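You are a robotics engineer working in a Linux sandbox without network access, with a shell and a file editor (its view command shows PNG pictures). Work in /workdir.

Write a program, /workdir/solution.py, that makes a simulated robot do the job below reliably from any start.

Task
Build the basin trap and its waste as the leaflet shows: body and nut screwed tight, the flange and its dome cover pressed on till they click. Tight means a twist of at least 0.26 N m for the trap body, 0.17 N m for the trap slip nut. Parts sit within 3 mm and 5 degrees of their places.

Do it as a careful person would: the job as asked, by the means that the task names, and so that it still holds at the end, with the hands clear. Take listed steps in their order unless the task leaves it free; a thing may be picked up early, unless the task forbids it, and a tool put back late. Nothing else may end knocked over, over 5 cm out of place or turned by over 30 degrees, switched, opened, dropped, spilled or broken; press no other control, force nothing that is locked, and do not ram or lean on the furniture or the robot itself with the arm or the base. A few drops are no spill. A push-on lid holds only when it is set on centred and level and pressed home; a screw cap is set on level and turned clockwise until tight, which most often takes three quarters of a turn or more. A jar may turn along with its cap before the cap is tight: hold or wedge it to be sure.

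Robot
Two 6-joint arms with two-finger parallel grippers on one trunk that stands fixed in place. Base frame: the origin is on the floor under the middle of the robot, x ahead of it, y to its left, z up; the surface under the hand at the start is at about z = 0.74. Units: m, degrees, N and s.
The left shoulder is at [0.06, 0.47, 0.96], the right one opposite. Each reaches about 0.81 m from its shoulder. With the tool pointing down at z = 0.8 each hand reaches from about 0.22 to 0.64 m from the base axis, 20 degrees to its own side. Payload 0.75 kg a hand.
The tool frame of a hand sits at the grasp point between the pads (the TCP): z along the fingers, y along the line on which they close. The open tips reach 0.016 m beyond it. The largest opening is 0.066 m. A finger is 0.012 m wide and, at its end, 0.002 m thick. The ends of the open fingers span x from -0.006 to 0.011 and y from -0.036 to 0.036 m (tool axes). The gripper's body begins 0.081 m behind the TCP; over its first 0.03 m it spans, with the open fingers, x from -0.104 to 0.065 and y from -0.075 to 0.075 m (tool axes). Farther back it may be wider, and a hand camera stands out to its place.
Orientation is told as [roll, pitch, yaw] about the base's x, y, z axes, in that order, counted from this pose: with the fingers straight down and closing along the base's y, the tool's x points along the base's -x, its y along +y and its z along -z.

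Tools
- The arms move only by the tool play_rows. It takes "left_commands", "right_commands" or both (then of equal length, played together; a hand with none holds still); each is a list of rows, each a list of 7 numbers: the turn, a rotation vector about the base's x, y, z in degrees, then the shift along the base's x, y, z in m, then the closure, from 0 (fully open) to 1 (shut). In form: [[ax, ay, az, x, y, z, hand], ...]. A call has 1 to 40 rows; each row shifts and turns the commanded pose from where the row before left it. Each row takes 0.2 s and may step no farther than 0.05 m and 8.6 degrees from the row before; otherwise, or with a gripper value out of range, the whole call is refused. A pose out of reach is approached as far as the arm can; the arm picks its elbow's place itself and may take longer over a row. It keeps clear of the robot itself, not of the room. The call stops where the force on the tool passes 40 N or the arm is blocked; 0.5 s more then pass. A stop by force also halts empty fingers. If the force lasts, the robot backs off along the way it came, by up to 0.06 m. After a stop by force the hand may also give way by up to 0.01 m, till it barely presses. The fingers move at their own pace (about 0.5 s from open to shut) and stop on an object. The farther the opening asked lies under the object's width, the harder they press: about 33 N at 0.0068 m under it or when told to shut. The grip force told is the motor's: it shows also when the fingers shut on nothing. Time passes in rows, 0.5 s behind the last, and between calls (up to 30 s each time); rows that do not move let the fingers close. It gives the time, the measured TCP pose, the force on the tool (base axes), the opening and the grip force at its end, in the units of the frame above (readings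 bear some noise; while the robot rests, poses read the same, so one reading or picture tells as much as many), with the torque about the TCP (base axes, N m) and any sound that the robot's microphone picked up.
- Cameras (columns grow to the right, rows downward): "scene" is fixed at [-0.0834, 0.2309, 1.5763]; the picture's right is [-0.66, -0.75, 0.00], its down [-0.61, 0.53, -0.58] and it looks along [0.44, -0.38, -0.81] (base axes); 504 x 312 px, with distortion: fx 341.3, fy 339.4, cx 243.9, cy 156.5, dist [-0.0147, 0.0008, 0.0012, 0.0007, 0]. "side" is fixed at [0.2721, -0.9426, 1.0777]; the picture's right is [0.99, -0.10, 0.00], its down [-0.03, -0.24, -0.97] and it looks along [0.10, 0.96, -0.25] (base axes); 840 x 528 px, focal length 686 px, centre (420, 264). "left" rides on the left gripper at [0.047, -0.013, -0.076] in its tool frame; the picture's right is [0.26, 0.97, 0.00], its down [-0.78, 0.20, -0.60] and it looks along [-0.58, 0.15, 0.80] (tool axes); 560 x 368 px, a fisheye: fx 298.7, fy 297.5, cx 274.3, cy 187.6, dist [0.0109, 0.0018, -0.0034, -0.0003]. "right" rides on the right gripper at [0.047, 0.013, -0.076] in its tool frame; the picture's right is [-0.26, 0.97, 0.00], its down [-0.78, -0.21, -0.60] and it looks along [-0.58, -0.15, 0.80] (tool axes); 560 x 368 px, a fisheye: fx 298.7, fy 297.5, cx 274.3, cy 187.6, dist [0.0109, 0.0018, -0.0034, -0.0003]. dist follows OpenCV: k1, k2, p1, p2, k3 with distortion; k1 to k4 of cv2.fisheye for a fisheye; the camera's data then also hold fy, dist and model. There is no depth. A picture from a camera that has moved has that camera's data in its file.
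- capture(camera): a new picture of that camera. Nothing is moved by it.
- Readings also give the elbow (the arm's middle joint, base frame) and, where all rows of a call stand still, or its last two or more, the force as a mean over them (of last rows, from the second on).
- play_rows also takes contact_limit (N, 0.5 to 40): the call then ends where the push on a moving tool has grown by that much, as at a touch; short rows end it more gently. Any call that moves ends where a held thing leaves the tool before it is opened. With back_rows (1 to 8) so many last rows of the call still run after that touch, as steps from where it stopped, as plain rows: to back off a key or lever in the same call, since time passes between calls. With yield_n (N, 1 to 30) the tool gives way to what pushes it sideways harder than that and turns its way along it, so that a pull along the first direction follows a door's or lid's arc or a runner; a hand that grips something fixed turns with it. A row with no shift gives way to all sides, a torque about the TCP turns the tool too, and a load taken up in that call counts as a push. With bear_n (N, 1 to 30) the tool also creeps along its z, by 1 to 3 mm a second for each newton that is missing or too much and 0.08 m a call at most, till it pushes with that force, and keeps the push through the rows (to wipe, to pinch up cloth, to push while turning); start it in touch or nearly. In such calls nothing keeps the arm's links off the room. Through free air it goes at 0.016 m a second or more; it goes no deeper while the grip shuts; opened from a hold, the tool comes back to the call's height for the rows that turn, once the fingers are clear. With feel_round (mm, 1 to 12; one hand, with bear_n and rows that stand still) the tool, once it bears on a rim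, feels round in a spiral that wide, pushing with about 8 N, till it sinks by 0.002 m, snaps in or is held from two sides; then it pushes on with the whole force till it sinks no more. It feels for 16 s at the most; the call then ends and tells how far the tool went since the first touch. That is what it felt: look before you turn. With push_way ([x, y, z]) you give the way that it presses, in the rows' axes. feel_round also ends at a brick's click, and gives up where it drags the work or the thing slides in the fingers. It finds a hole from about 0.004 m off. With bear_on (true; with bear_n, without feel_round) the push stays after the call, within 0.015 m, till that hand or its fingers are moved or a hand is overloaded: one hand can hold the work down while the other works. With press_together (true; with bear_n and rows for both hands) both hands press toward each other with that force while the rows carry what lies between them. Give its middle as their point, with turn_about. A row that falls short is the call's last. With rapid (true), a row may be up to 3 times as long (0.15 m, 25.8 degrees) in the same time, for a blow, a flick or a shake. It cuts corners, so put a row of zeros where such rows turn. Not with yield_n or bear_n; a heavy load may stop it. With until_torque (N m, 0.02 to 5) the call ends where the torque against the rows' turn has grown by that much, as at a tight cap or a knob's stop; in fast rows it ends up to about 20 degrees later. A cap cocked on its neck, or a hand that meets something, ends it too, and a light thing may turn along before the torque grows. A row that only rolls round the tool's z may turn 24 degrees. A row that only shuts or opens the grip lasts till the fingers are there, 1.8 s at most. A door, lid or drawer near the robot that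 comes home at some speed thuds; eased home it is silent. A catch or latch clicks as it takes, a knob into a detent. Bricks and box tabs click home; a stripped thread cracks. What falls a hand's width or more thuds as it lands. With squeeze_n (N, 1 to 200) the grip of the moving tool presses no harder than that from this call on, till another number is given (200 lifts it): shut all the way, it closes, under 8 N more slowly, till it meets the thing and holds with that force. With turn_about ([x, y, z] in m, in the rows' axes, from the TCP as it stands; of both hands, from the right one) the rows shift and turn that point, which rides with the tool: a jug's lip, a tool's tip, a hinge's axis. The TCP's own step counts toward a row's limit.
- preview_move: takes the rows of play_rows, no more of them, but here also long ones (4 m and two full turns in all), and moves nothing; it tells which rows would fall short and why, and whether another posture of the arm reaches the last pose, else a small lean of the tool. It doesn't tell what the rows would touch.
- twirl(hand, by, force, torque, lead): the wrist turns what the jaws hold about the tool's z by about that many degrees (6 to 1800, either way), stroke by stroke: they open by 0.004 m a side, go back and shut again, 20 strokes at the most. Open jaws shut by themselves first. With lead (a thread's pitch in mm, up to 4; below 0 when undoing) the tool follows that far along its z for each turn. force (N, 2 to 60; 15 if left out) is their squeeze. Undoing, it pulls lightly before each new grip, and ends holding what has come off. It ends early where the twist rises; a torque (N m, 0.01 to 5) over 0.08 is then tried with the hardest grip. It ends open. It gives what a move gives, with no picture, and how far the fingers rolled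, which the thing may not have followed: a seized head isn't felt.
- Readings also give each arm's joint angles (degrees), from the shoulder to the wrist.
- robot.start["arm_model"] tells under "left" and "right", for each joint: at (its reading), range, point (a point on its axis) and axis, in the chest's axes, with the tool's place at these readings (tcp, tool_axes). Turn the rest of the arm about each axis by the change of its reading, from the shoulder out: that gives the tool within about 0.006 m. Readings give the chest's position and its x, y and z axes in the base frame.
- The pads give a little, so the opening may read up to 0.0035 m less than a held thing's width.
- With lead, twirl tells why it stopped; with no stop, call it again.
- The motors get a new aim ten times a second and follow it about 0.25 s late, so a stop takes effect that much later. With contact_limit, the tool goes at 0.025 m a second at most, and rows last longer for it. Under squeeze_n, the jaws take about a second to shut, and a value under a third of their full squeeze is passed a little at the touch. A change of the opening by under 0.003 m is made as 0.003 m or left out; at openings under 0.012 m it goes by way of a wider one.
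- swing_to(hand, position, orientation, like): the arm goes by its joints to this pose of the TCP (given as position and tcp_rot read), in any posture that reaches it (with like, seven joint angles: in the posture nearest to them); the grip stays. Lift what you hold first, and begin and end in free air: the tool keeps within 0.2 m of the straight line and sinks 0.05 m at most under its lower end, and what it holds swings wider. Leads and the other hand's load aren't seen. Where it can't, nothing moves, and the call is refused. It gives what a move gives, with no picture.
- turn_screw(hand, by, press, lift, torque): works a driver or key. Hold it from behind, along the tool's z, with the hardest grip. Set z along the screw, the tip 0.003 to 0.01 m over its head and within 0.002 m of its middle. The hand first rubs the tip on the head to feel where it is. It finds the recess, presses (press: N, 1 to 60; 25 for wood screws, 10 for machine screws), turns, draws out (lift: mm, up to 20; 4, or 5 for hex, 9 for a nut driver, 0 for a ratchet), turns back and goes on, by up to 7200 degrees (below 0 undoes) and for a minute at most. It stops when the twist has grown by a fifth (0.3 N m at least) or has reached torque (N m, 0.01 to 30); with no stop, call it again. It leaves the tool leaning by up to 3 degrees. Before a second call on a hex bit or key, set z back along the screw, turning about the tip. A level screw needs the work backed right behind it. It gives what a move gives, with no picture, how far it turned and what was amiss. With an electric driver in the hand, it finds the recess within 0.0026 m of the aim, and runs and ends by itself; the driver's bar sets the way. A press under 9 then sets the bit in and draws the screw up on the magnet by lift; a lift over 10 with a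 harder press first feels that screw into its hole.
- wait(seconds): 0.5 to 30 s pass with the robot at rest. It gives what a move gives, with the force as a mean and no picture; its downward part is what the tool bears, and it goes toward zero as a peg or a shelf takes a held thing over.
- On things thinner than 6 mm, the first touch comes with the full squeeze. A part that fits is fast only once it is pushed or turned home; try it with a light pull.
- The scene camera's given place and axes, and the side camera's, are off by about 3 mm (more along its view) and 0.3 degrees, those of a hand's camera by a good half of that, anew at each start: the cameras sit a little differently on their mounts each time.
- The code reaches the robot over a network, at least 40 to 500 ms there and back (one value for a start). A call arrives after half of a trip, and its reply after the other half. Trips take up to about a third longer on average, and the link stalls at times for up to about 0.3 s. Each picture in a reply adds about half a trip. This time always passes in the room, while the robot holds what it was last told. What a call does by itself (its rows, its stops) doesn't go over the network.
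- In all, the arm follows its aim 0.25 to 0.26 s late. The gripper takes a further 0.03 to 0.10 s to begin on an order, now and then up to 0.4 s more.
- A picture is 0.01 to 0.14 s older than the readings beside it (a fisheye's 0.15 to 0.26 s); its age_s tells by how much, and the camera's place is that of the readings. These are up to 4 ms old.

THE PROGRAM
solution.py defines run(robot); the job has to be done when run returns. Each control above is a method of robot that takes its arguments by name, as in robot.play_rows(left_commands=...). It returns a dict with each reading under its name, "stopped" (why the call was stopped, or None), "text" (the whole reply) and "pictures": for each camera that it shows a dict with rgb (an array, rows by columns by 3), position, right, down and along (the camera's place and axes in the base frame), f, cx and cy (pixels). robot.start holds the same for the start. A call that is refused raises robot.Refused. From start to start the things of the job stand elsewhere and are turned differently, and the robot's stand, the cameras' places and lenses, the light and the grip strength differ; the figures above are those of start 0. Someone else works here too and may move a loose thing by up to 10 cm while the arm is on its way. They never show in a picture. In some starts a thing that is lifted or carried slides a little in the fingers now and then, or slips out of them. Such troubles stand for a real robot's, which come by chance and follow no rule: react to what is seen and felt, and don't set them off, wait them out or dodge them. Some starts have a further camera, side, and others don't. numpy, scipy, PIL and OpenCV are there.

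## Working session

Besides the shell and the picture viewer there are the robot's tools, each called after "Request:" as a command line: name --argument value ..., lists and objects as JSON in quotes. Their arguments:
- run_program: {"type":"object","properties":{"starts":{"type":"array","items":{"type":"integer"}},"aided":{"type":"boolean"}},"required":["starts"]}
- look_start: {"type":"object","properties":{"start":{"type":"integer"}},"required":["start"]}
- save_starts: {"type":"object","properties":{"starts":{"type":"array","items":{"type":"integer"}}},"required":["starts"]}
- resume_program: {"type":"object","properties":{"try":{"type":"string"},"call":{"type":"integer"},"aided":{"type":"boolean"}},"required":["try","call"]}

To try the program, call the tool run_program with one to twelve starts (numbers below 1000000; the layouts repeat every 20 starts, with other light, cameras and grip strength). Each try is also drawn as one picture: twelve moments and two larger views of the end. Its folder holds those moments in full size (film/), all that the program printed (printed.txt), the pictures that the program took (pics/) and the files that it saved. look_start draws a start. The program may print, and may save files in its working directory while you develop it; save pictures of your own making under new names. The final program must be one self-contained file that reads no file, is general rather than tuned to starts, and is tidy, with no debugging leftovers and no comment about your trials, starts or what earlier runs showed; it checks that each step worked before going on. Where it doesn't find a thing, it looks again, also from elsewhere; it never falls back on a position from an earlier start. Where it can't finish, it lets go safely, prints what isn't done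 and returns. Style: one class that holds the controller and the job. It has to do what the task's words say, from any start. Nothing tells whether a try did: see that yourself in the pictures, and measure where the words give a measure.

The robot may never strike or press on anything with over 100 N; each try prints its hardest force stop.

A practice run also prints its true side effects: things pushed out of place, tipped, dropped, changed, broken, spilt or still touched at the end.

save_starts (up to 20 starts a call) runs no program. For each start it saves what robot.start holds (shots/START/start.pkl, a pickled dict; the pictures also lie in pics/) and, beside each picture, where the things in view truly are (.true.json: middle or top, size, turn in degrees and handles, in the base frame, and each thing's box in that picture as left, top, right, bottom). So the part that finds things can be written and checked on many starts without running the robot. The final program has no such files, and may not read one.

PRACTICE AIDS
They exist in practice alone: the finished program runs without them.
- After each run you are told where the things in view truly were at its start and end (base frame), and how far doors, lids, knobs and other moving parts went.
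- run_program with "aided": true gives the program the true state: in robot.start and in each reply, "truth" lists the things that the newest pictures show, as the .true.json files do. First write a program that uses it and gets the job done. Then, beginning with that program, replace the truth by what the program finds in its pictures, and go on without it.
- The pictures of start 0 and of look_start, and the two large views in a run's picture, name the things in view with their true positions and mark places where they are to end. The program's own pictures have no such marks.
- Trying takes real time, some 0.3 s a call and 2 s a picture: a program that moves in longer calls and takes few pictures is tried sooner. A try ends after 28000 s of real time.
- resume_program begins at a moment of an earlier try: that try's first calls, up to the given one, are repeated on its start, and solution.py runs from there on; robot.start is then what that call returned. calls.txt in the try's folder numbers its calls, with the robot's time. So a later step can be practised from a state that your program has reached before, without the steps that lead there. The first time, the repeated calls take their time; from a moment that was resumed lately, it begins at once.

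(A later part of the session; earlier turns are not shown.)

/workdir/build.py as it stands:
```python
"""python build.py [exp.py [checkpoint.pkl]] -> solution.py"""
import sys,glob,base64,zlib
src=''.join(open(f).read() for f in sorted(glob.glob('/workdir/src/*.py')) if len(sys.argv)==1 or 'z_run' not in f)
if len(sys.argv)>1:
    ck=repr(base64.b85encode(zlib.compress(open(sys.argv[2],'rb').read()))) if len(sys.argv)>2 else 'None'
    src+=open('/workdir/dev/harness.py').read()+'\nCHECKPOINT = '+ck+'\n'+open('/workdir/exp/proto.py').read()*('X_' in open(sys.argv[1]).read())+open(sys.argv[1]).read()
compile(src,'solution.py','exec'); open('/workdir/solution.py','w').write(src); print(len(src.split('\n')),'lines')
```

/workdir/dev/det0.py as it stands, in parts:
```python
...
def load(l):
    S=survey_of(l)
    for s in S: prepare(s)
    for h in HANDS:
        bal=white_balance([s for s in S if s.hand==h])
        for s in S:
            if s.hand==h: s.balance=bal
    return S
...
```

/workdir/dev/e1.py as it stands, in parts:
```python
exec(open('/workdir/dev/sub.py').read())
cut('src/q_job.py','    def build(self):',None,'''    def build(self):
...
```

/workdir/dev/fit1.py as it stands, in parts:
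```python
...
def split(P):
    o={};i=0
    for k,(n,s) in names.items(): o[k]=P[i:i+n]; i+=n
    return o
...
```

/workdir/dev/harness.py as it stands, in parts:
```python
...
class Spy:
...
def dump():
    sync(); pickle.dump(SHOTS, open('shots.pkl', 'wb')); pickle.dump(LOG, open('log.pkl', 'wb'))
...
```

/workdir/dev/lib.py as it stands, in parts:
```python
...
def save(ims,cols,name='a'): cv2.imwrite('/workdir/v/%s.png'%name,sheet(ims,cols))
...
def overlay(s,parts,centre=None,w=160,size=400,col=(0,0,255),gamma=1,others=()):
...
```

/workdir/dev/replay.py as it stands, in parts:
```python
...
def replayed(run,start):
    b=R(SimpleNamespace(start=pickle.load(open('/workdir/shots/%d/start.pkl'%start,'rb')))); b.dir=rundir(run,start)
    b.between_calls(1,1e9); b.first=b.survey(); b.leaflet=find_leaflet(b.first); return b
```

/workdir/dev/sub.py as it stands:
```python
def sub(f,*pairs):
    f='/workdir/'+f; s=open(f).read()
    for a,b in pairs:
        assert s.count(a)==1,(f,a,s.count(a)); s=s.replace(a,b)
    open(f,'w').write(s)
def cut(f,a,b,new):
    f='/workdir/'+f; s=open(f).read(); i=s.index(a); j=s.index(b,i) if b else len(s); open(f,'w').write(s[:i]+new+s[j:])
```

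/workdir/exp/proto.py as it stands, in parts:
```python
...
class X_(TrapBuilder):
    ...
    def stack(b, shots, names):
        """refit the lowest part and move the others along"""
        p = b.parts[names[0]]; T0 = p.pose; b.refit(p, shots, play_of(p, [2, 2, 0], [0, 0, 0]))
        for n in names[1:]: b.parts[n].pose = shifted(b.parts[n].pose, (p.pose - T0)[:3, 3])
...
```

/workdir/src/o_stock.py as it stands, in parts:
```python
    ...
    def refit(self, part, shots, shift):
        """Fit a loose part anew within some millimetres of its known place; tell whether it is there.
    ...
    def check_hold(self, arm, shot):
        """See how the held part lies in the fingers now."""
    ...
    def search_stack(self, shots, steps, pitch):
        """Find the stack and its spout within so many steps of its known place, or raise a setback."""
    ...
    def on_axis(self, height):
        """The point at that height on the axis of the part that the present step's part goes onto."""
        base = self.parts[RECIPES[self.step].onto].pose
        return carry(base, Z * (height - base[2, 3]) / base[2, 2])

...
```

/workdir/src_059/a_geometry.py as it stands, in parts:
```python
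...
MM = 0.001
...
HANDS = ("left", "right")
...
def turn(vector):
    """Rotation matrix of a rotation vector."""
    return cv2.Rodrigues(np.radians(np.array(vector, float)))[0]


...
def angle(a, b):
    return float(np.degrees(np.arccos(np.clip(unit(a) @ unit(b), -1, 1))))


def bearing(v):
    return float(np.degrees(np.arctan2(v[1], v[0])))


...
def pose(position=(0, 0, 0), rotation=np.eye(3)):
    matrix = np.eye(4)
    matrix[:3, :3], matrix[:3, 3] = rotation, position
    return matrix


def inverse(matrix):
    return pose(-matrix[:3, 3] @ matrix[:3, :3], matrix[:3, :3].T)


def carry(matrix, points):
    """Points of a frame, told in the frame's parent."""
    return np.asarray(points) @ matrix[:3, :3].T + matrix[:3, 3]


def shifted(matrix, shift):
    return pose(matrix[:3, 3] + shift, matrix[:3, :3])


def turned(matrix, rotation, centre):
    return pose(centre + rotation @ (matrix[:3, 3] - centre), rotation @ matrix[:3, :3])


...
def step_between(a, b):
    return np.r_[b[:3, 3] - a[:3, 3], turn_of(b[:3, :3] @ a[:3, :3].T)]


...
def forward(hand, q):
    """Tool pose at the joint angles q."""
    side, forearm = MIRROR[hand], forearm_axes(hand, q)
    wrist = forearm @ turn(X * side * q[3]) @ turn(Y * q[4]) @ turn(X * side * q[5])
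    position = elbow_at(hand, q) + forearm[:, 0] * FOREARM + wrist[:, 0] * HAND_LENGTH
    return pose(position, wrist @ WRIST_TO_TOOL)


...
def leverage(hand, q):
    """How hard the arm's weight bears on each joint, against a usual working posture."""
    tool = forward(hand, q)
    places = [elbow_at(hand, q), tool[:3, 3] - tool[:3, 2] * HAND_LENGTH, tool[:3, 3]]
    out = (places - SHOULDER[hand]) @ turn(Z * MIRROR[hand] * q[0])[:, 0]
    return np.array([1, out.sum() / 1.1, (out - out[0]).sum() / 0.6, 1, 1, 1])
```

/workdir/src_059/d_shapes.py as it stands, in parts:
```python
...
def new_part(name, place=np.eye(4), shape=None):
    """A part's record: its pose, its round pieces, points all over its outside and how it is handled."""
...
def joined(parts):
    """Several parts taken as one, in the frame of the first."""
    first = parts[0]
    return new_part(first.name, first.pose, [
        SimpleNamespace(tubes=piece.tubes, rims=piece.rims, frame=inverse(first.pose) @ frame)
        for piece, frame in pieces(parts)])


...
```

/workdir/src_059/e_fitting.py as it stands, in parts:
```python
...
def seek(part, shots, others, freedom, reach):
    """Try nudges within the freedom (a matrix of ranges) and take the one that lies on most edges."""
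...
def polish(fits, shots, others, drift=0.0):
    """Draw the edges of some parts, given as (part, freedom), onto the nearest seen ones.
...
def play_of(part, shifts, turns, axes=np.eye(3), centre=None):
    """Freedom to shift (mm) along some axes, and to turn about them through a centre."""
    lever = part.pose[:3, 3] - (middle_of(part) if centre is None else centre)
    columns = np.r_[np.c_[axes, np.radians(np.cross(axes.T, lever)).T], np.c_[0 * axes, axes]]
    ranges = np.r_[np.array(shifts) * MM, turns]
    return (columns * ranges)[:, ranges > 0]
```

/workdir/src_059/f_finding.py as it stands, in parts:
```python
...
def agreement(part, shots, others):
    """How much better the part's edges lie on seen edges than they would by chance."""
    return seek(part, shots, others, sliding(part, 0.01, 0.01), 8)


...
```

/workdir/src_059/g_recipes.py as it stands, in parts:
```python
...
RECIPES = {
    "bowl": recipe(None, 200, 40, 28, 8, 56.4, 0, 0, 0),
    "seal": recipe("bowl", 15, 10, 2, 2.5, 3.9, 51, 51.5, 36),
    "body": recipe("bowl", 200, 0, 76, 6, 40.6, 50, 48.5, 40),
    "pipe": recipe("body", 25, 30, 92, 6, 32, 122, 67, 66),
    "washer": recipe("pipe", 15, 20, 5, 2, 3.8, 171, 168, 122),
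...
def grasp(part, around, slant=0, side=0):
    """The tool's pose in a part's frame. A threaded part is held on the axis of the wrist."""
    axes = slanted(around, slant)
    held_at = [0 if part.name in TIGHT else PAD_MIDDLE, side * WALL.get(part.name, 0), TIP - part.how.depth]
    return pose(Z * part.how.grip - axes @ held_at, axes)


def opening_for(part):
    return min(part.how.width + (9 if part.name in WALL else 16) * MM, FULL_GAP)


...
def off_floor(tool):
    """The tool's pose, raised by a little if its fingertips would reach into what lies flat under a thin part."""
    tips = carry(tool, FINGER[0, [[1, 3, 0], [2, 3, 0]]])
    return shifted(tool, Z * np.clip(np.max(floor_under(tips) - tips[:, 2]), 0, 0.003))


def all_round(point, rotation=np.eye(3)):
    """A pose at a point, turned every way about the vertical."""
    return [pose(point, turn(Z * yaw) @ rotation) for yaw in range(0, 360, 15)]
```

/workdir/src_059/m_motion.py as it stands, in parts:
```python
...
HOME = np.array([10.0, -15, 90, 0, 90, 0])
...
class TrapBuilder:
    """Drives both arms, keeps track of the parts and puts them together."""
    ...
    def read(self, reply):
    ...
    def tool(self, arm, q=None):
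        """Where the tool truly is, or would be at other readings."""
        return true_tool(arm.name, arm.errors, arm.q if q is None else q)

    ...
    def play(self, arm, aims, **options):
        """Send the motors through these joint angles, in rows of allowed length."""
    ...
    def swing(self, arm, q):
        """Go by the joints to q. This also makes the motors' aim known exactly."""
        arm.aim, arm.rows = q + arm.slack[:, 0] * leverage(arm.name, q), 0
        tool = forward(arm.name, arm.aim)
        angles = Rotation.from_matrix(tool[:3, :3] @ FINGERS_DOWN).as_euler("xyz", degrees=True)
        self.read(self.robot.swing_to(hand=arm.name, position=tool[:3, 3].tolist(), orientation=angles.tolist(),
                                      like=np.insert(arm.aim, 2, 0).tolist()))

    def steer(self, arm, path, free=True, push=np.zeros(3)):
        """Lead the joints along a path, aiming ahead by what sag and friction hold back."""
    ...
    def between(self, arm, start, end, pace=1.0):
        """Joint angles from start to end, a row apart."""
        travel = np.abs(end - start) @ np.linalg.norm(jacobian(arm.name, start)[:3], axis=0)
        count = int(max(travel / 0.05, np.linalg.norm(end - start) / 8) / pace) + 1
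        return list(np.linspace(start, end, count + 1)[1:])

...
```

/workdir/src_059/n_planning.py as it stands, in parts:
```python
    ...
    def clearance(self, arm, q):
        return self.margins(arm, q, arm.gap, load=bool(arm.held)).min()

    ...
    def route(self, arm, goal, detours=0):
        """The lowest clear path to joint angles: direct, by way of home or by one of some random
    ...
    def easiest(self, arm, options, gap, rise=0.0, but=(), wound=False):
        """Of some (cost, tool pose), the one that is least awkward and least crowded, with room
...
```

```bash
cd /workdir && cat dev/lib.py dev/t232.py; cat src/e_fitting.py
```

```text
"""exec-able: loads src + helpers for offline work"""
import glob,sys,pickle,time
exec(''.join(open(f).read() for f in sorted(glob.glob('/workdir/src/*.py'))))
sys.path.insert(0,'/workdir/dev'); from cam0 import sheet
np.set_printoptions(precision=2,suppress=True,linewidth=220)
def rundir(n,s=None): return sorted(glob.glob('/workdir/runs/%03d_start%s'%(n,'*' if s is None else s)))[0]
def load_shots(n,s=None,a=-1,b=1e9):
    out=[]
    for d in pickle.load(open(rundir(n,s)+'/shots.pkl','rb')):
        if not a<=d.get('n',0)<=b: continue
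        sh=SimpleNamespace(**d)
        if sh.image.ndim<3: sh.image=cv2.GaussianBlur(cv2.imdecode(sh.image,1).astype(np.float32),(0,0),.7)
        sh.image=sh.image.astype(np.float32); out.append(sh)
    return out
def bgr(shot): return np.ascontiguousarray(np.clip(shot.image[...,::-1],0,255).astype(np.uint8))
def save(ims,cols,name='a'): cv2.imwrite('/workdir/v/%s.png'%name,sheet(ims,cols))
def text(im,t,at=(3,14),col=(0,255,255),s=.45): cv2.putText(im,str(t),at,0,s,(0,0,0),3); cv2.putText(im,str(t),at,0,s,col,1); return im
def overlay(s,parts,centre=None,w=160,size=400,col=(0,0,255),gamma=1,others=()):
    c=project(s,centre if centre is not None else carry(parts[0].pose,Z*SHAPES[parts[0].name][0].tubes[:,3].max()/2)); k=size/w
    im=cv2.resize(cv2.getRectSubPix(bgr(s),(w,w),tuple(map(float,np.clip(c,-500,1000)))),(size,size),interpolation=cv2.INTER_CUBIC); eye=s.camera[:3,3]
    im=(255*(im/255.)**gamma).astype(np.uint8)
    for p in parts:
        pts,_=edges_of(p,eye,4*np.linalg.norm(eye-p.pose[:3,3])/300); pts=pts[~hidden(pts,eye,[*parts,*others])]
        for u in (project(s,pts)-c)*k+(size-1)/2:
            if abs(u).max()<2000: cv2.circle(im,(int(u[0]*8),int(u[1]*8)),7,col if p.name!='washer' else (255,255,0),-1,cv2.LINE_AA,3)
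    return im[::-1,::-1].copy()
def P(name,T): return new_part(name,T)
def truth_pose(truth,n):
    b=truth['board']; B=inverse(pose([*b['centre'][:2],.748],turn(Z*(b['yaw']+90)))); t=truth[n]
    c=carry(B,t['centre']); R=turn(Z*(t['yaw']-b['yaw']-90))
    return pose(c-R@[0.013*(n=='body'),0,t['size'][2]/2],R)
def survey_of(l): return load_shots(28+(l>=10),20+l)
def state_of(l): return pickle.load(open(rundir(28+(l>=10),20+l)+'/ck_cal.pkl','rb'))
def centre_of(truth,n):
    b=truth['board']; return carry(inverse(pose([*b['centre'][:2],.748],turn(Z*(b['yaw']+90)))),truth[n]['centre'])
def builder_of(path):
    n,state,truth=pickle.load(open(path,'rb')); b=TrapBuilder.__new__(TrapBuilder); vars(b).update(offered=None, lifter=None, tightness={}); vars(b).update(state); vars(b).setdefault('known',dict(b.parts)); b.truth=truth; [vars(p).setdefault('how',RECIPES.get(p.name)) for p in b.parts.values()]; [vars(a).setdefault('rows',0) for a in b.arms]; return b
exec(open('/workdir/dev/replay.py').read())
b=replayed(49,232)
S={s.n:s for s in b.shots(630,790)}
pickle.dump((S,{k:v for k,v in vars(b).items() if k not in('robot','reply','first')}),open('/tmp/s232.pkl','wb')); print(sorted(S))


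# ------------------------------------------------------------------ fitting shapes to pictures

def prepare(shot, *other_hand):
    """Add to a shot the mask of the pixels that no finger covers, and the slopes of its colours."""
    fingers = finger_mask(shot, shot.tool, shot.gap)
    fingers |= (shot.image.max(-1) < 75) & (cv2.dilate(fingers, np.ones((17, 17))) > 0)
    if other_hand:
        fingers |= finger_mask(shot, *other_hand)
    shot.free = 1 - cv2.dilate(fingers, np.ones((7, 7)))
    shot.free[:2] = shot.free[-2:] = shot.free[:, :2] = shot.free[:, -2:] = 0
    shot.slopes = [cv2.Sobel(shot.image, -1, *order) * shot.free[..., None] / 8 for order in ((1, 0), (0, 1))]


def trace(part, shots, others, reach, spacing):
    """Edge strength across each visible edge point of a part, in half pixels up to the reach,
    and the pixels by which the point moves across for a nudge of the part."""
    strengths, motions = [np.zeros((0, 4 * reach + 1))], [np.zeros((0, 6))]
    for shot in shots:
        eye = shot.camera[:3, 3]
        points, ways = edges_of(part, eye, spacing * np.linalg.norm(eye - part.pose[:3, 3]) / shot.lens.focus[0])
        shown = (sample(shot.free, project(shot, points[None]))[0] > 0) & ~hidden(points, eye, [part, *others])
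        if shown.sum() < 8:
            continue
        points, ways = points[shown], ways[shown]
        pixels = project(shot, points)
        moved = (project(shot, points + 1e-4 * np.eye(3)[:, None]) - pixels) / 1e-4
        along = unit(np.einsum("nk,knp->np", ways, moved))
        across = along[:, ::-1] * [-1, 1]
        motion = np.sum(moved * across, -1).T
        motions.append(np.c_[motion, np.radians(np.cross(points - part.pose[:3, 3], motion))])
        probes = pixels[:, None] + np.arange(-reach, reach + 0.1, 0.5)[:, None] * across[:, None]
        by_x, by_y = (sample(slope, probes) for slope in shot.slopes)
        rise, stray = (np.linalg.norm(by_x * way[:, :1, None] + by_y * way[:, 1:, None], axis=-1)
                       for way in (across, along))
        strengths.append(np.maximum(rise - stray, 0))
    return np.vstack(strengths), np.vstack(motions)


def seek(part, shots, others, freedom, reach):
    """Try nudges within the freedom (a matrix of ranges) and take the one that lies on most edges."""
    strength, motion = trace(part, shots, others, reach, 7)
    if len(strength) < 12:
        return -1.0
    worth = (strength / (strength + 8)).astype(np.float32)
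    worth -= cv2.blur(worth, (21, 1))
    worth[:, [0, -1]] = 0
    rng, best = np.random.default_rng(0), np.zeros(freedom.shape[1])
    for scale, count in ((1, 900), (0.3, 300), (0.1, 200)):
        tries = best + scale * rng.uniform(-1, 1, (count, len(best))) * (np.arange(count) > 0)[:, None]
        at = np.clip(np.rint(2 * (reach + tries @ (motion @ freedom).T)), 0, 4 * reach).astype(int)
        scores = worth[np.arange(len(worth)), at].sum(1) / (len(worth) + 30) - 0.01 * np.mean(tries**2, 1)
        best = tries[scores.argmax()]
    part.pose = nudged(part.pose, freedom @ best)
    return scores.max()


def misses(part, shot, others, tolerance):
    """Pixels from a part's edges to the nearest seen ones, the weight of each, and its slopes."""
    strength, motion = trace(part, [shot], others, 4, 3)
    offsets = np.arange(-4, 4.1, 0.5)
    crest = (strength >= np.roll(strength, 1, 1)) & (strength >= np.roll(strength, -1, 1))
    choice = np.argmax(crest * strength / (strength + 15) * np.exp(-(offsets / tolerance)**2 / 4), 1)
    at, rise = peak(np.where(abs(np.arange(len(offsets)) - choice[:, None]) <= 1, strength, 0))
    miss = at / 2 - 4
    return miss, 0.5 * rise**2 / (rise**2 + 100) / (1 + (miss / tolerance)**2)**2, motion


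def polish(fits, shots, others, drift=0.0):
    """Draw the edges of some parts, given as (part, freedom), onto the nearest seen ones.
    The cameras after the first may be out of place by the drift."""
    parts = [part for part, _ in fits]
    starts, cameras = [part.pose for part in parts], [shot.camera for shot in shots]
    sizes = [freedom.shape[1] for _, freedom in fits] + [3] * len(shots)
    slots = np.split(np.arange(sum(sizes)), np.cumsum(sizes)[:-1])
    drifts, amount = drift * np.sign(np.arange(len(shots))), np.zeros(sum(sizes))
    for tolerance in (1.5, 1.0, 0.7, 0.6):
        normal, pull = 4 * np.eye(len(amount)), -4 * amount
        for ((part, freedom), own), (shot, spread, shared) in product(
                zip(fits, slots), zip(shots, drifts, slots[len(fits):])):
            miss, weight, motion = misses(part, shot, [*parts, *others], tolerance)
            slope = np.zeros((len(miss), len(amount)))
            slope[:, own], slope[:, shared] = motion @ freedom, -spread * motion[:, :3]
            normal += slope.T * weight @ slope
            pull += slope.T * weight @ miss
        amount += np.linalg.solve(normal, pull)
        for (part, freedom), start, own in zip(fits, starts, slots):
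            part.pose = nudged(start, freedom @ amount[own])
        for shot, camera, spread, shared in zip(shots, cameras, drifts, slots[len(fits):]):
            shot.camera = shifted(camera, spread * amount[shared])


def play_of(part, shifts, turns, axes=np.eye(3), centre=None):
    """Freedom to shift (mm) along some axes, and to turn about them through a centre."""
    lever = part.pose[:3, 3] - (middle_of(part) if centre is None else centre)
    columns = np.r_[np.c_[axes, np.radians(np.cross(axes.T, lever)).T], np.c_[0 * axes, axes]]
    ranges = np.r_[np.array(shifts) * MM, turns]
    return (columns * ranges)[:, ranges > 0]
```

```bash
cd /workdir && cat > dev/t236.py <<'E'
exec(open('/workdir/dev/replay.py').read())
b=replayed(59,236)
S={s.n:s for s in b.shots(600,945)}
pickle.dump((S,{k:v for k,v in vars(b).items() if k not in('robot','reply','first')}),open('/tmp/s236.pkl','wb')); print(sorted(S))
E
OMP_NUM_THREADS=1 python dev/t236.py
cat > dev/t236b.py <<'E'
exec(open('/workdir/dev/lib.py').read())
S,V=pickle.load(open('/tmp/s236.pkl','rb'))
b=TrapBuilder.__new__(TrapBuilder); vars(b).update(V)
def stack_at(c,n=7):
    b.done=list(RECIPES)[:n]; b.stack=[new_part(k,pose(c+Z*RECIPES[k].seat)) for k in b.done]; b.parts={p.name:p for p in b.stack}
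ims=[]
for n,ids in ((6,(696,697)),(7,(770,)),(7,(887,891)),(7,(887,)),(7,(891,)),(7,(912,913))):
    shots=[S[i] for i in ids]
    stack_at(np.array([-.11,-.02,0]),n)
    try: b.search_stack(shots,5,.012)
    except Setback as e: print(e)
    print(ids,b.stack[0].pose[:3,3]*1e3,'spout',bearing(b.parts['body'].pose[:3,0]),'agree',agreement(joined(b.stack),shots,[]),'tools',[s.tool[:3,3]*1e3 for s in shots])
    ims+=[overlay(s,b.stack,b.stack[0].pose[:3,3]+Z*.1,300,330) for s in shots]
save(ims,5)
E
OMP_NUM_THREADS=1 python dev/t236b.py
```

```text
[600, 605, 607, 614, 616, 627, 630, 631, 632, 634, 635, 640, 641, 646, 648, 655, 659, 668, 671, 672, 673, 676, 677, 696, 697, 702, 704, 709, 730, 749, 770, 780, 887, 891, 899, 902, 908, 911, 912, 913, 934, 936, 938, 940, 942, 944]
(696, 697) [-110.32  -19.9     0.  ] spout -145.98200863580465 agree 0.05273990333080292 tools [array([-114.47,  -24.01,  160.88]), array([-177.66,    5.88,  198.  ])]
(770,) [-113.64  -18.      0.  ] spout -54.69816143403433 agree 0.1815847009420395 tools [array([-111.13,  -19.59,  147.09])]
(887, 891) [-113.29  -14.86    0.  ] spout -59.385767860008116 agree 0.19116166234016418 tools [array([-113.06,  -15.63,  178.62]), array([-186.54,  -88.17,  173.1 ])]
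(887,) [-113.24  -14.9     0.  ] spout -8.479042911812206 agree 0.1811530888080597 tools [array([-113.06,  -15.63,  178.62])]
(891,) [-113.09  -14.77    0.  ] spout -60.10777805737122 agree 0.1810557246208191 tools [array([-186.54,  -88.17,  173.1 ])]
(912, 913) [-144.55   -0.02    0.  ] spout -35.29722117421542 agree 0.0547679141163826 tools [array([-111.27,  -15.83,  224.33]), array([-195.39,   45.64,  198.69])]
```

View /workdir/v/a.png

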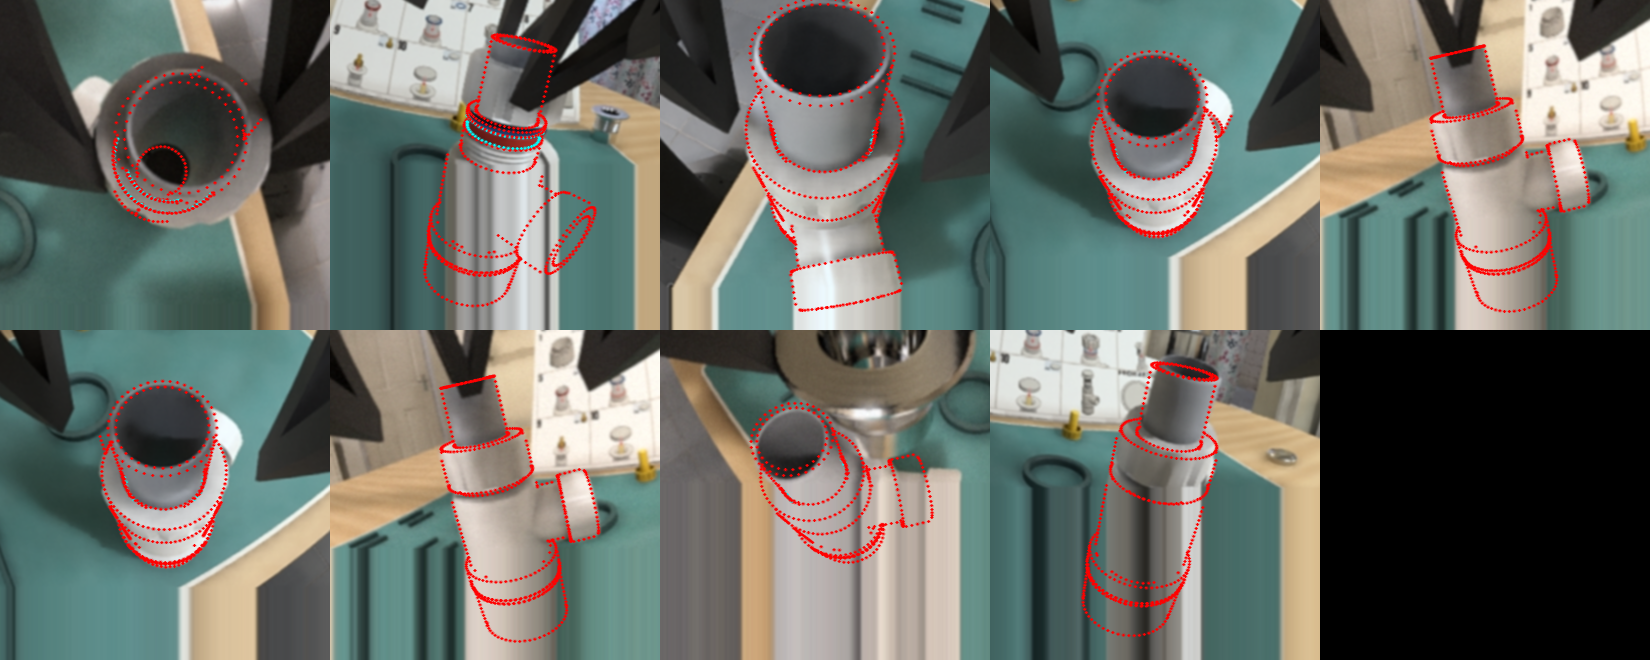

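```bash
cd /workdir && cat > dev/t236c.py <<'E'
exec(open('/workdir/dev/t236b.py').read().split('ims=[]')[0])
shots=[S[912],S[913]]
stack_at(np.array([-.1132,-.0149,0])); b.parts['body'].pose=pose(b.parts['body'].pose[:3,3],turn(Z*-60))
W=joined(b.stack); T0=W.pose; best=[]
for way in range(120,200,10):
    d=turn(Z*way)@X
    for tip in range(4,20,2):
        W.pose=turned(T0,turn(np.cross(Z,d)*tip),T0[:3,3]+d*.028)
        s=seek(W,shots,[],play_of(W,[2,2,1],[2,2,6]),16); best.append((s,way,tip,W.pose))
s,way,tip,W.pose=max(best,key=lambda t:t[0]); polish([(W,play_of(W,[2,2,2],[2,2,3]))],shots,[],MM)
print('stack',agreement(W,shots,[]),way,tip,W.pose[:3,3]*1e3,'tilt',angle(W.pose[:3,2],Z),'top',carry(W.pose,Z*.171)*1e3)
F=new_part('flange'); best=[]
for sl in range(-20,21,10):
    F.pose=S[912].tool@inverse(grasp(F,0,sl))
    s=seek(F,shots,[],play_of(F,[4,4,4],[5,5,0]),22); best.append((s,sl,F.pose))
s,sl,F.pose=max(best,key=lambda t:t[0]); polish([(F,play_of(F,[2,2,2],[3,3,0]))],shots,[],MM)
print('flange',s,sl,F.pose[:3,3]*1e3,angle(F.pose[:3,2],Z),'hold',(inverse(S[912].tool)@F.pose)[:3,3]*1e3)
for n in (899,902,908,912): print(n,S[n].q,S[n].tool[:3,3]*1e3,angle(S[n].tool[:3,2],-Z))
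save([overlay(s,[W,F],np.array([-.12,-.01,.17]),240,520) for s in shots],2)
E
OMP_NUM_THREADS=1 python dev/t236c.py
```

```text
stack 0.15728333592414856 160 10 [-114.24  -15.9     5.38] tilt 11.09585228148831 top [-144.42   -2.79  173.18]
flange 0.12286839246115476 -20 [-112.51  -15.59  170.36] 0.6873155180719178 hold [18.09  1.55 50.83]
899 [28.9  38.4  75.35 -5.86 45.18  6.5 ] [ 104.85 -269.49  100.54] 18.985876211899303
902 [28.63 43.18 72.41 -5.94 42.4   6.22] [ 118.83 -264.5    72.81] 19.909020993342512
908 [28.63 44.59 69.51 -5.38 44.39  5.98] [ 123.53 -260.8    73.  ] 19.371247748287967
912 [61.7  37.96 52.29 -4.12 68.66  1.09] [-111.27  -15.83  224.33] 19.155036789133085
```

View /workdir/v/a.png

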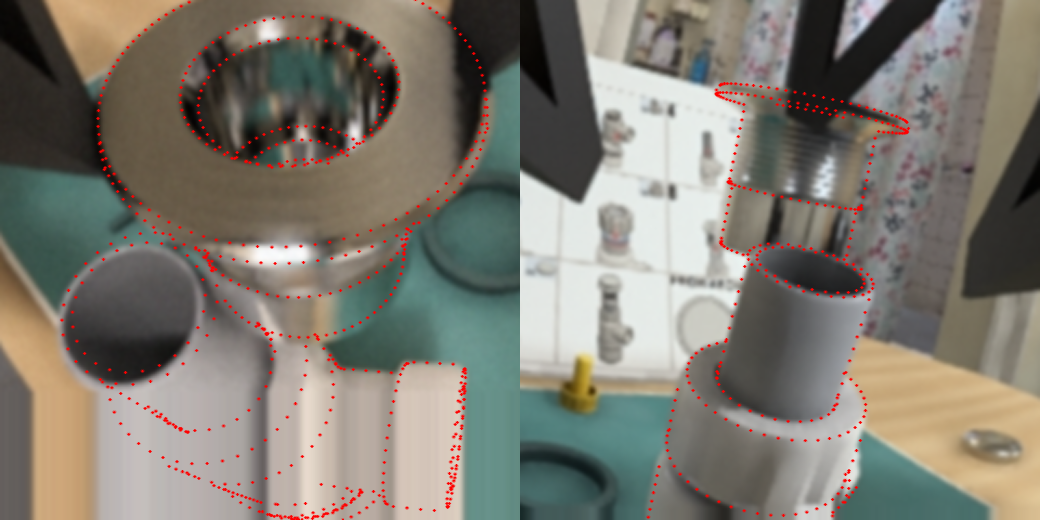

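```bash
cd /workdir && cat > dev/t236d.py <<'E'
exec(open('/workdir/dev/t236b.py').read().split('ims=[]')[0])
stack_at(np.array([-.1132,-.0149,0]))
F=new_part('flange',pose([.125,-.26,0])); b.parts['flange']=F
print(b.refit(F,[S[899]],7),F.pose[:3,3]*1e3,angle(F.pose[:3,2],Z))
print(b.refit(F,[S[902]],3),F.pose[:3,3]*1e3,angle(F.pose[:3,2],Z))
arm=b.arms[1]; ims=[overlay(S[902],[F],None,260,500)]
for k in range(6):
    arm.q=S[908].q; arm.gap=.0575; arm.held=F; arm.hold=shifted(inverse(grasp(F,0,-20)),np.random.default_rng(k).normal(0,.001,3)*(k>0)); H=arm.hold
    F.pose=S[908].tool@arm.hold
    b.check_hold(arm,S[908]); print(H[:3,3]*1e3,arm.hold[:3,3]*1e3,step_between(H,arm.hold)[3:],agreement(F,[S[908]],[]))
ims.append(overlay(S[908],[F],None,260,500)); save(ims,2)
E
OMP_NUM_THREADS=1 python dev/t236d.py; grep -h "sight: off" runs/04[0-9]*/printed.txt runs/05*/printed.txt | awk '{for(i=1;i<=NF;i++) if($i=="z") print $(i+1)}' | awk '($1>178 && $1<200)' | sort -n | awk '{a[NR]=$1} END{print NR,a[1],a[2],a[3],a[4],a[5],a[int(NR/10)],a[int(NR/2)],a[NR]}'
```

```text
True [ 124.38 -259.27   -0.07] 0.00011459347208369784
True [ 124.62 -259.42   -0.26] 0.00011459347208369784
[18.72  0.   50.32] [18.95  2.08 49.84] [-0.53  0.41  0.  ] 0.18676148355007172
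[19.07  0.82 50.65] [19.24  1.55 49.54] [ 0.13  0.7  -0.  ] 0.1855771839618683
[18.91 -0.52 49.9 ] [19.01  2.15 49.77] [-0.65  0.45  0.01] 0.18680231273174286
[20.76 -2.56 50.73] [15.4  -0.59 54.58] [ 1.11 -2.22 -0.01] 0.09354753792285919
[18.07 -0.17 51.98] [18.19  1.62 50.86] [-0.03 -0.11  0.  ] 0.16602471470832825
[17.92 -1.32 50.07] [16.16  0.76 53.28] [ 0.15 -1.74 -0.01] 0.14000172913074493
118 178.3 178.3 178.6 178.8 179.1 180.4 186.2 192.2
```

View /workdir/v/a.png

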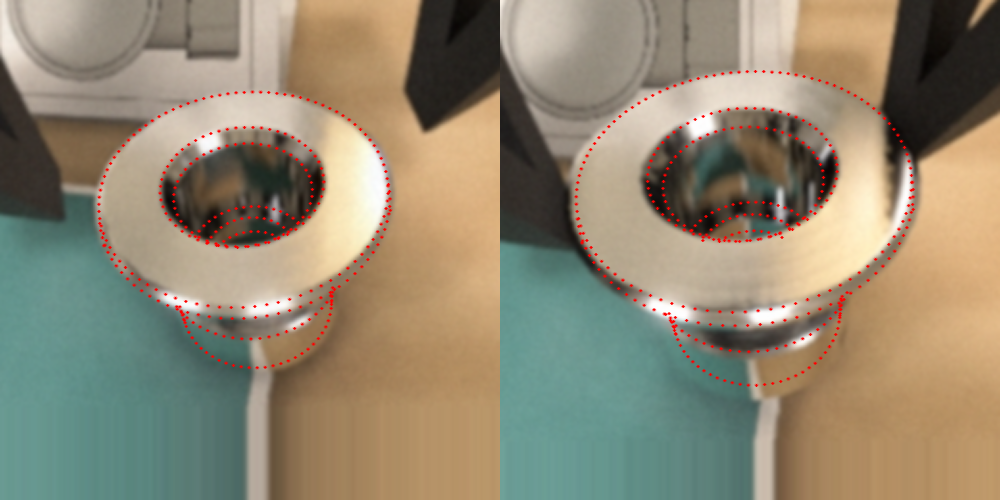

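```bash
cd /workdir && cat > dev/arrive.py <<'E'
import glob,re,numpy as np
exp={'seal':65,'body':64,'pipe':136,'washer':185,'ring':185,'nut':185,'flange':185,'basket':215,'dome':229}
R={}
for f in sorted(glob.glob('/workdir/runs/0[3-9]*/printed.txt')):
    step=None;fresh=False;arm=None
    for l in open(f):
        m=re.search(r'=== STEP (\w+)',l)
        if m: step=m[1]
        m=re.search(r"-> \('(\w+)'",l)
        if m: arm=m[1]
        if 'brought to' in l: fresh=True
        if 'refit' in l: fresh=False
        m=re.search(r'sight: off axis \[(.*?), (.*?)\] z ([\d.]+)',l)
        if m and fresh and step in exp and int(f.split('/')[-2][:3])>=36:
            fresh=False; R.setdefault(step,[]).append((float(m[3])-exp[step],np.hypot(float(m[1]),float(m[2])),f.split('/')[-2],arm))
for k,v in R.items():
    z=np.array([a[0] for a in v]); print(k,len(v),'median %.1f sd %.1f'%(np.median(z),z.std()),[(round(a[0],1),a[2],a[3]) for a in sorted(v)[:4]])
E
python dev/arrive.py; grep -n "def leverage" -A22 src/a_geometry.py; grep -n "def strain_for" -A10 src/a_geometry.py
```

```text
seal 29 median 2.3 sd 2.5 [(-1.8, '036_start54', 'left'), (-1.3, '046_start100', 'right'), (-0.8, '036_start60', 'right'), (-0.5, '041_start64', 'left')]
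body 31 median 1.6 sd 2.2 [(-2.2, '046_start112', 'right'), (-1.9, '036_start54', 'right'), (-0.2, '046_start106', 'left'), (-0.1, '036_start44', 'right')]
pipe 27 median 1.3 sd 2.2 [(-5.2, '036_start54', 'left'), (-3.7, '042_start79', 'left'), (-1.6, '038_start45', 'left'), (-1.6, '041_start43', 'left')]
washer 31 median 1.8 sd 2.3 [(-3.7, '057_start224', 'left'), (-2.1, '041_start52', 'left'), (-2.0, '046_start106', 'left'), (-1.4, '042_start70', 'left')]
ring 30 median 3.0 sd 2.5 [(-1.6, '038_start45', 'left'), (-0.9, '041_start52', 'left'), (-0.9, '036_start42', 'left'), (-0.5, '042_start73', 'left')]
nut 30 median 2.3 sd 1.9 [(-2.3, '038_start45', 'right'), (-0.8, '058_start232', 'right'), (-0.5, '046_start114', 'right'), (-0.4, '041_start64', 'left')]
flange 27 median 0.6 sd 2.0 [(-2.6, '041_start52', 'right'), (-2.0, '036_start60', 'right'), (-1.1, '038_start45', 'right'), (-0.9, '042_start68', 'right')]
basket 26 median 2.3 sd 1.8 [(-0.6, '046_start114', 'left'), (-0.6, '036_start44', 'left'), (-0.6, '041_start48', 'left'), (-0.6, '036_start60', 'left')]
dome 24 median 2.4 sd 2.5 [(-3.3, '046_start106', 'right'), (-1.5, '042_start71', 'right'), (-0.8, '041_start43', 'right'), (-0.3, '042_start78', 'right')]
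172:def leverage(hand, q):
173-    """How hard the arm's weight bears on each joint, against a usual working posture."""
174-    tool = forward(hand, q)
175-    places = [elbow_at(hand, q), tool[:3, 3] - tool[:3, 2] * HAND_LENGTH, tool[:3, 3]]
176-    out = (places - SHOULDER[hand]) @ turn(Z * MIRROR[hand] * q[0])[:, 0]
177-    return np.array([1, out.sum() / 1.1, (out - out[0]).sum() / 0.6, 1, 1, 1])
167:def strain_for(hand, q, force):
168-    """How far the motors must aim past q for the tool to push with a force."""
169-    return np.degrees(np.degrees(jacobian(hand, q)[:3]).T @ force / STIFFNESS)
170-
171-
172-def leverage(hand, q):
173-    """How hard the arm's weight bears on each joint, against a usual working posture."""
174-    tool = forward(hand, q)
175-    places = [elbow_at(hand, q), tool[:3, 3] - tool[:3, 2] * HAND_LENGTH, tool[:3, 3]]
176-    out = (places - SHOULDER[hand]) @ turn(Z * MIRROR[hand] * q[0])[:, 0]
177-    return np.array([1, out.sum() / 1.1, (out - out[0]).sum() / 0.6, 1, 1, 1])
```

```bash
cd /workdir && cat > dev/t236e.py <<'E'
exec(open('/workdir/dev/t236b.py').read().split('ims=[]')[0])
stack_at(np.array([-.1132,-.0149,0])); b.parts['body'].pose=pose(b.parts['body'].pose[:3,3],turn(Z*-60)); b.step='flange'
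F=new_part('flange'); b.parts['flange']=F; arm=b.arms[1]; b.arms[0].q=HOME; b.arms[0].gap=.066
arm.q=S[908].q; arm.gap=.0575; arm.held=F; arm.hold=inverse(grasp(F,0,-20)); F.pose=b.tool(arm)@arm.hold
places=[(0,p) for p in all_round(b.on_axis(F.how.freed))]
put=b.easiest(arm,[(c,off_floor(p@inverse(arm.hold))) for c,p in places],opening_for(F),.028,[],False)
path=b.route(arm,put.near[2])
for q in path: print(q,(b.tool(arm,q)@arm.hold)[:3,3]*1e3,'%.1f'%(b.clearance(arm,q)*1e3))
print(S[912].q)
pickle.dump((S[908].q,path),open('/workdir/v/path236.pkl','wb'))
E
OMP_NUM_THREADS=1 python dev/t236e.py
```

```text
[28.65 42.24 68.27 -5.24 47.99  5.8 ] [ 122.54 -260.97   46.92] 46.7
[28.67 40.23 66.43 -5.12 51.84  5.61] [ 122.54 -260.97   74.54] 74.3
[28.7  38.59 63.95 -5.02 55.95  5.44] [ 122.54 -260.97  102.16] 100.9
[28.72 37.37 60.77 -4.93 60.36  5.27] [ 122.54 -260.97  129.77] 114.8
[28.74 36.62 56.77 -4.85 65.09  5.1 ] [ 122.54 -260.97  157.39] 128.6
[28.77 36.47 51.76 -4.79 70.25  4.92] [ 122.54 -260.97  185.01] 142.4
[32.89 36.57 51.65 -4.66 70.2   4.42] [ 101.56 -223.37  185.  ] 160.7
[37.02 36.67 51.55 -4.52 70.15  3.93] [  77.88 -187.37  185.  ] 175.5
[41.15 36.77 51.45 -4.39 70.09  3.43] [  51.63 -153.15  185.  ] 164.2
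[45.28 36.87 51.35 -4.25 70.04  2.93] [  22.92 -120.9   185.  ] 129.6
[49.41 36.97 51.25 -4.12 69.99  2.43] [ -8.08 -90.79 185.  ] 96.1
[53.53 37.07 51.15 -3.98 69.93  1.94] [-41.21 -62.99 185.01] 53.7
[57.66 37.17 51.05 -3.85 69.88  1.44] [-76.31 -37.65 185.01] 16.4
[61.79 37.27 50.95 -3.72 69.83  0.94] [-113.2  -14.9  185. ] 14.3
[61.7  37.96 52.29 -4.12 68.66  1.09]
```

```bash
cd /workdir && cat > exp/sag.py <<'E'
PATH = np.array([[28.65,42.24,68.27,-5.24,47.99,5.8],[28.67,40.23,66.43,-5.12,51.84,5.61],[28.7,38.59,63.95,-5.02,55.95,5.44],[28.72,37.37,60.77,-4.93,60.36,5.27],
 [28.74,36.62,56.77,-4.85,65.09,5.1],[28.77,36.47,51.76,-4.79,70.25,4.92],[32.89,36.57,51.65,-4.66,70.2,4.42],[37.02,36.67,51.55,-4.52,70.15,3.93],
 [41.15,36.77,51.45,-4.39,70.09,3.43],[45.28,36.87,51.35,-4.25,70.04,2.93],[49.41,36.97,51.25,-4.12,69.99,2.43],[53.53,37.07,51.15,-3.98,69.93,1.94]])
def experiment(robot):
    b = TrapBuilder(Spy(robot)); arm = b.arms[1]; arm.grip = 1.0; q0 = arm.q.copy(); print('start', q0, 'gap', arm.gap)
    def probe(tag):
        base = arm.aim.copy(); out = []
        for j in (1, 2, 4):
            e = np.eye(6)[j]; r = []
            for a, c in ((-3, 0), (0, -3)) if j < 4 else ((-3, 0), (3, 0)):
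                if j < 4 and a == 0: a, c = -0.0, -3
                b.play(arm, [base + e * v for v in np.linspace(a, c, 7)] + [base + e * c] * 2); r.append(arm.q[j] - arm.aim[j])
            b.play(arm, [base] * 3); out.append('j%d sag %.2f drag %.2f' % (j, np.mean(r), (r[1] - r[0]) / 2))
        print(tag, arm.q, 'lever', leverage('right', arm.q)[1:3], out)
    def err(tag, goal): print(tag, 'off', arm.q - goal, 'mm', (forward('right', arm.q) - forward('right', goal))[:3, 3] * 1e3)
    # the aim left by the run: move it up by 25 mm and back down, in rows
    rows = lambda dz: [[0, 0, 0, 0, 0, dz / 8, 1.0]] * 8 + [[0] * 6 + [1.0]] * 2
    for dz in (0.03, -0.03, 0.03): b.read(b.robot.play_rows(right_commands=rows(dz))); print('old aim', dz, arm.q)
    b.swing(arm, q0 + [0, -1, -1, 0, 0, 0]); print('aim', arm.aim, 'q', arm.q); probe('A')
    for k in range(3):
        b.steer(arm, b.between(arm, arm.q, q0 + [0, -3, -3, 0, 0, 0])); b.steer(arm, [q0 + [0, 1, 1, 0, 0, 0]]); b.steer(arm, [q0]); err('low', q0)
        b.steer(arm, list(PATH)); err('high', PATH[-1]); print('slack', arm.slack[1:3].ravel())
    probe('B')
E
python build.py exp/sag.py
```

```text
2176 lines
```

Request:
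resume_program --try "059_start236" --call 848

```text
start 236: the program ran to its end; ended at 1525 s after 0 calls; force stops 0; side effects: bt waste is still touched; picture: runs/061_start236/film.png
truly, at the start (base frame, m): trap bowl middle [0.415, 0.041, 0.773], turned -122.0 degrees; large trap seal middle [0.399, 0.183, 0.757], turned -90.0 degrees; trap inlet pipe middle [0.554, 0.14, 0.8], turned -84.0 degrees; trap cone washer middle [0.464, 0.283, 0.758], turned -90.0 degrees; trap slip ring middle [0.384, 0.284, 0.756], turned -90.0 degrees; hair catcher basket middle [0.604, 0.013, 0.767], turned 180.0 degrees; trap body middle [0.567, -0.09, 0.789], turned -90.0 degrees; trap slip nut middle [0.384, -0.044, 0.76], turned 74.0 degrees; basin waste flange middle [0.596, -0.201, 0.771], turned -11.0 degrees; waste dome cover middle [0.492, -0.299, 0.747], turned -169.0 degrees; teal work board middle [0.473, 0.058, 0.753], turned -90.0 degrees
truly, at the end (base frame, m): trap bowl middle [0.359, 0.044, 0.773], turned -145.0 degrees; large trap seal middle [0.359, 0.044, 0.786], turned -177.0 degrees; trap inlet pipe middle [0.359, 0.044, 0.866], turned -129.0 degrees; trap cone washer middle [0.359, 0.044, 0.873], turned -129.0 degrees; trap slip ring middle [0.359, 0.044, 0.878], turned -134.0 degrees; hair catcher basket middle [0.604, 0.013, 0.767], turned 180.0 degrees; trap body middle [0.366, 0.032, 0.829], turned -60.0 degrees; trap slip nut middle [0.359, 0.044, 0.872], turned -71.0 degrees; basin waste flange middle [0.594, -0.201, 0.791], turned -11.0 degrees; waste dome cover middle [0.492, -0.299, 0.747], turned -169.0 degrees; basin trap leaflet middle [0.762, 0.012, 0.873], turned -90.0 degrees; teal work board middle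 [0.473, 0.058, 0.753], turned -90.0 degrees
Traceback (most recent call last):
  File "solution.py", line 2148, in run
    try: experiment(robot)
         ~~~~~~~~~~^^^^^^^
  File "solution.py", line 2157, in experiment
    b = TrapBuilder(Spy(robot)); arm = b.arms[1]; arm.grip = 1.0; q0 = arm.q.copy(); print('start', q0, 'gap', arm.gap)
  File "solution.py", line 998, in __init__
    start = robot.start["pictures"][arm.name]
            ~~~~~~~~~~~~~~~~~~~~~~~^^^^^^^^^^
KeyError: 'left'

                                                                                                                                                                                                                                                                                                                                                                                                                                                                                                                                                                                                                                                                                                                                                                                                                                                                                                                                                                                                                                                                                                                                                                                                                                                                                                                                                                                                                                                                                                                                                                                                                                                                                                                                                                                                                                                                                                                                                                            
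 = robot.start["pictures"][arm.name]
            ~~~~~~~~~~~~~~~~~~~~~~~^^^^^^^^^^
KeyError: 'left'

cpu 0.0 MB 136 calls 1 pictures 0
```

```bash
cd /workdir && python - <<'E'
exec(open('/workdir/dev/sub.py').read())
sub('exp/sag.py',("    b = TrapBuilder(Spy(robot)); arm","    R = Spy(robot); R.start = dict(R.wait(seconds=0.5)); R.start['pictures'] = {h: R.capture(camera=h)['pictures'][h] for h in HANDS}\n    b = TrapBuilder(R); arm"))
E
python build.py exp/sag.py
```

```text
2177 lines
```

Request:
resume_program --try "059_start236" --call 848

```text
start 236: the program ran to its end; ended at 1602 s after 37 calls; force stops 0; side effects: bt waste is still touched; picture: runs/062_start236/film.png
truly, at the start (base frame, m): trap bowl middle [0.415, 0.041, 0.773], turned -122.0 degrees; large trap seal middle [0.399, 0.183, 0.757], turned -90.0 degrees; trap inlet pipe middle [0.554, 0.14, 0.8], turned -84.0 degrees; trap cone washer middle [0.464, 0.283, 0.758], turned -90.0 degrees; trap slip ring middle [0.384, 0.284, 0.756], turned -90.0 degrees; hair catcher basket middle [0.604, 0.013, 0.767], turned 180.0 degrees; trap body middle [0.567, -0.09, 0.789], turned -90.0 degrees; trap slip nut middle [0.384, -0.044, 0.76], turned 74.0 degrees; basin waste flange middle [0.596, -0.201, 0.771], turned -11.0 degrees; waste dome cover middle [0.492, -0.299, 0.747], turned -169.0 degrees; teal work board middle [0.473, 0.058, 0.753], turned -90.0 degrees
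truly, at the end (base frame, m): trap bowl middle [0.359, 0.044, 0.773], turned -145.0 degrees; large trap seal middle [0.359, 0.044, 0.786], turned -177.0 degrees; trap inlet pipe middle [0.359, 0.044, 0.866], turned -129.0 degrees; hair catcher basket middle [0.604, 0.013, 0.767], turned 180.0 degrees; trap body middle [0.366, 0.032, 0.829], turned -60.0 degrees; trap slip nut middle [0.359, 0.044, 0.872], turned -71.0 degrees; basin waste flange middle [0.433, -0.002, 0.966], turned 17.0 degrees; waste dome cover middle [0.492, -0.299, 0.747], turned -169.0 degrees; teal work board middle [0.473, 0.058, 0.753], turned -90.0 degrees; basin trap leaflet middle [0.762, 0.012, 0.873], turned -90.0 degrees
start [28.59 44.5  69.55 -5.2  44.4   5.85] gap 0.058
old aim 0.03 [28.58 43.46 68.08 -5.09 48.24  5.54]
old aim -0.03 [28.57 43.46 69.28 -5.28 44.56  5.67]
old aim 0.03 [28.58 43.35 67.81 -5.18 48.41  5.49]
aim [28.59 41.99 68.13 -5.2  44.5   5.85] q [28.58 43.36 67.83 -5.29 45.5   5.72]
A [28.6  42.87 68.52 -5.12 44.57  5.65] lever [1.26 1.07] ['j1 sag 1.92 drag 1.42', 'j2 sag 0.33 drag 0.19', 'j4 sag 0.23 drag -0.07']
low off [ 0.02  0.26 -0.19 -0.38  0.02  0.47] mm [ 0.72 -0.49 -1.5 ]
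high off [-0.09  0.94 -0.91  0.11  0.25 -0.21] mm [ 1.9   1.54 -4.31]
slack [-1.85  1.39  0.11  0.5 ]
low off [ 0.07 -0.19  0.07 -0.08 -0.25  0.13] mm [0.51 0.9  1.9 ]
high off [ 0.13  0.48 -0.16 -0.01 -0.15  0.06] mm [-0.31  1.74 -3.81]
slack [-1.75  1.35 -0.17  0.47]
low off [-0.06  0.14 -0.06  0.01 -0.09 -0.25] mm [ 0.5 -0.4 -1. ]
high off [-0.06  0.7  -0.81 -0.11  0.27  0.07] mm [ 1.98  0.93 -2.42]
slack [-2.    1.37  0.12  0.43]
B [53.48 36.33 50.6  -3.92 70.26  2.02] lever [1.23 1.13] ['j1 sag 1.85 drag 1.24', 'j2 sag -0.04 drag 0.31', 'j4 sag 0.30 drag 0.16']
cpu 0.3 MB 136 calls 38 pictures 2
```

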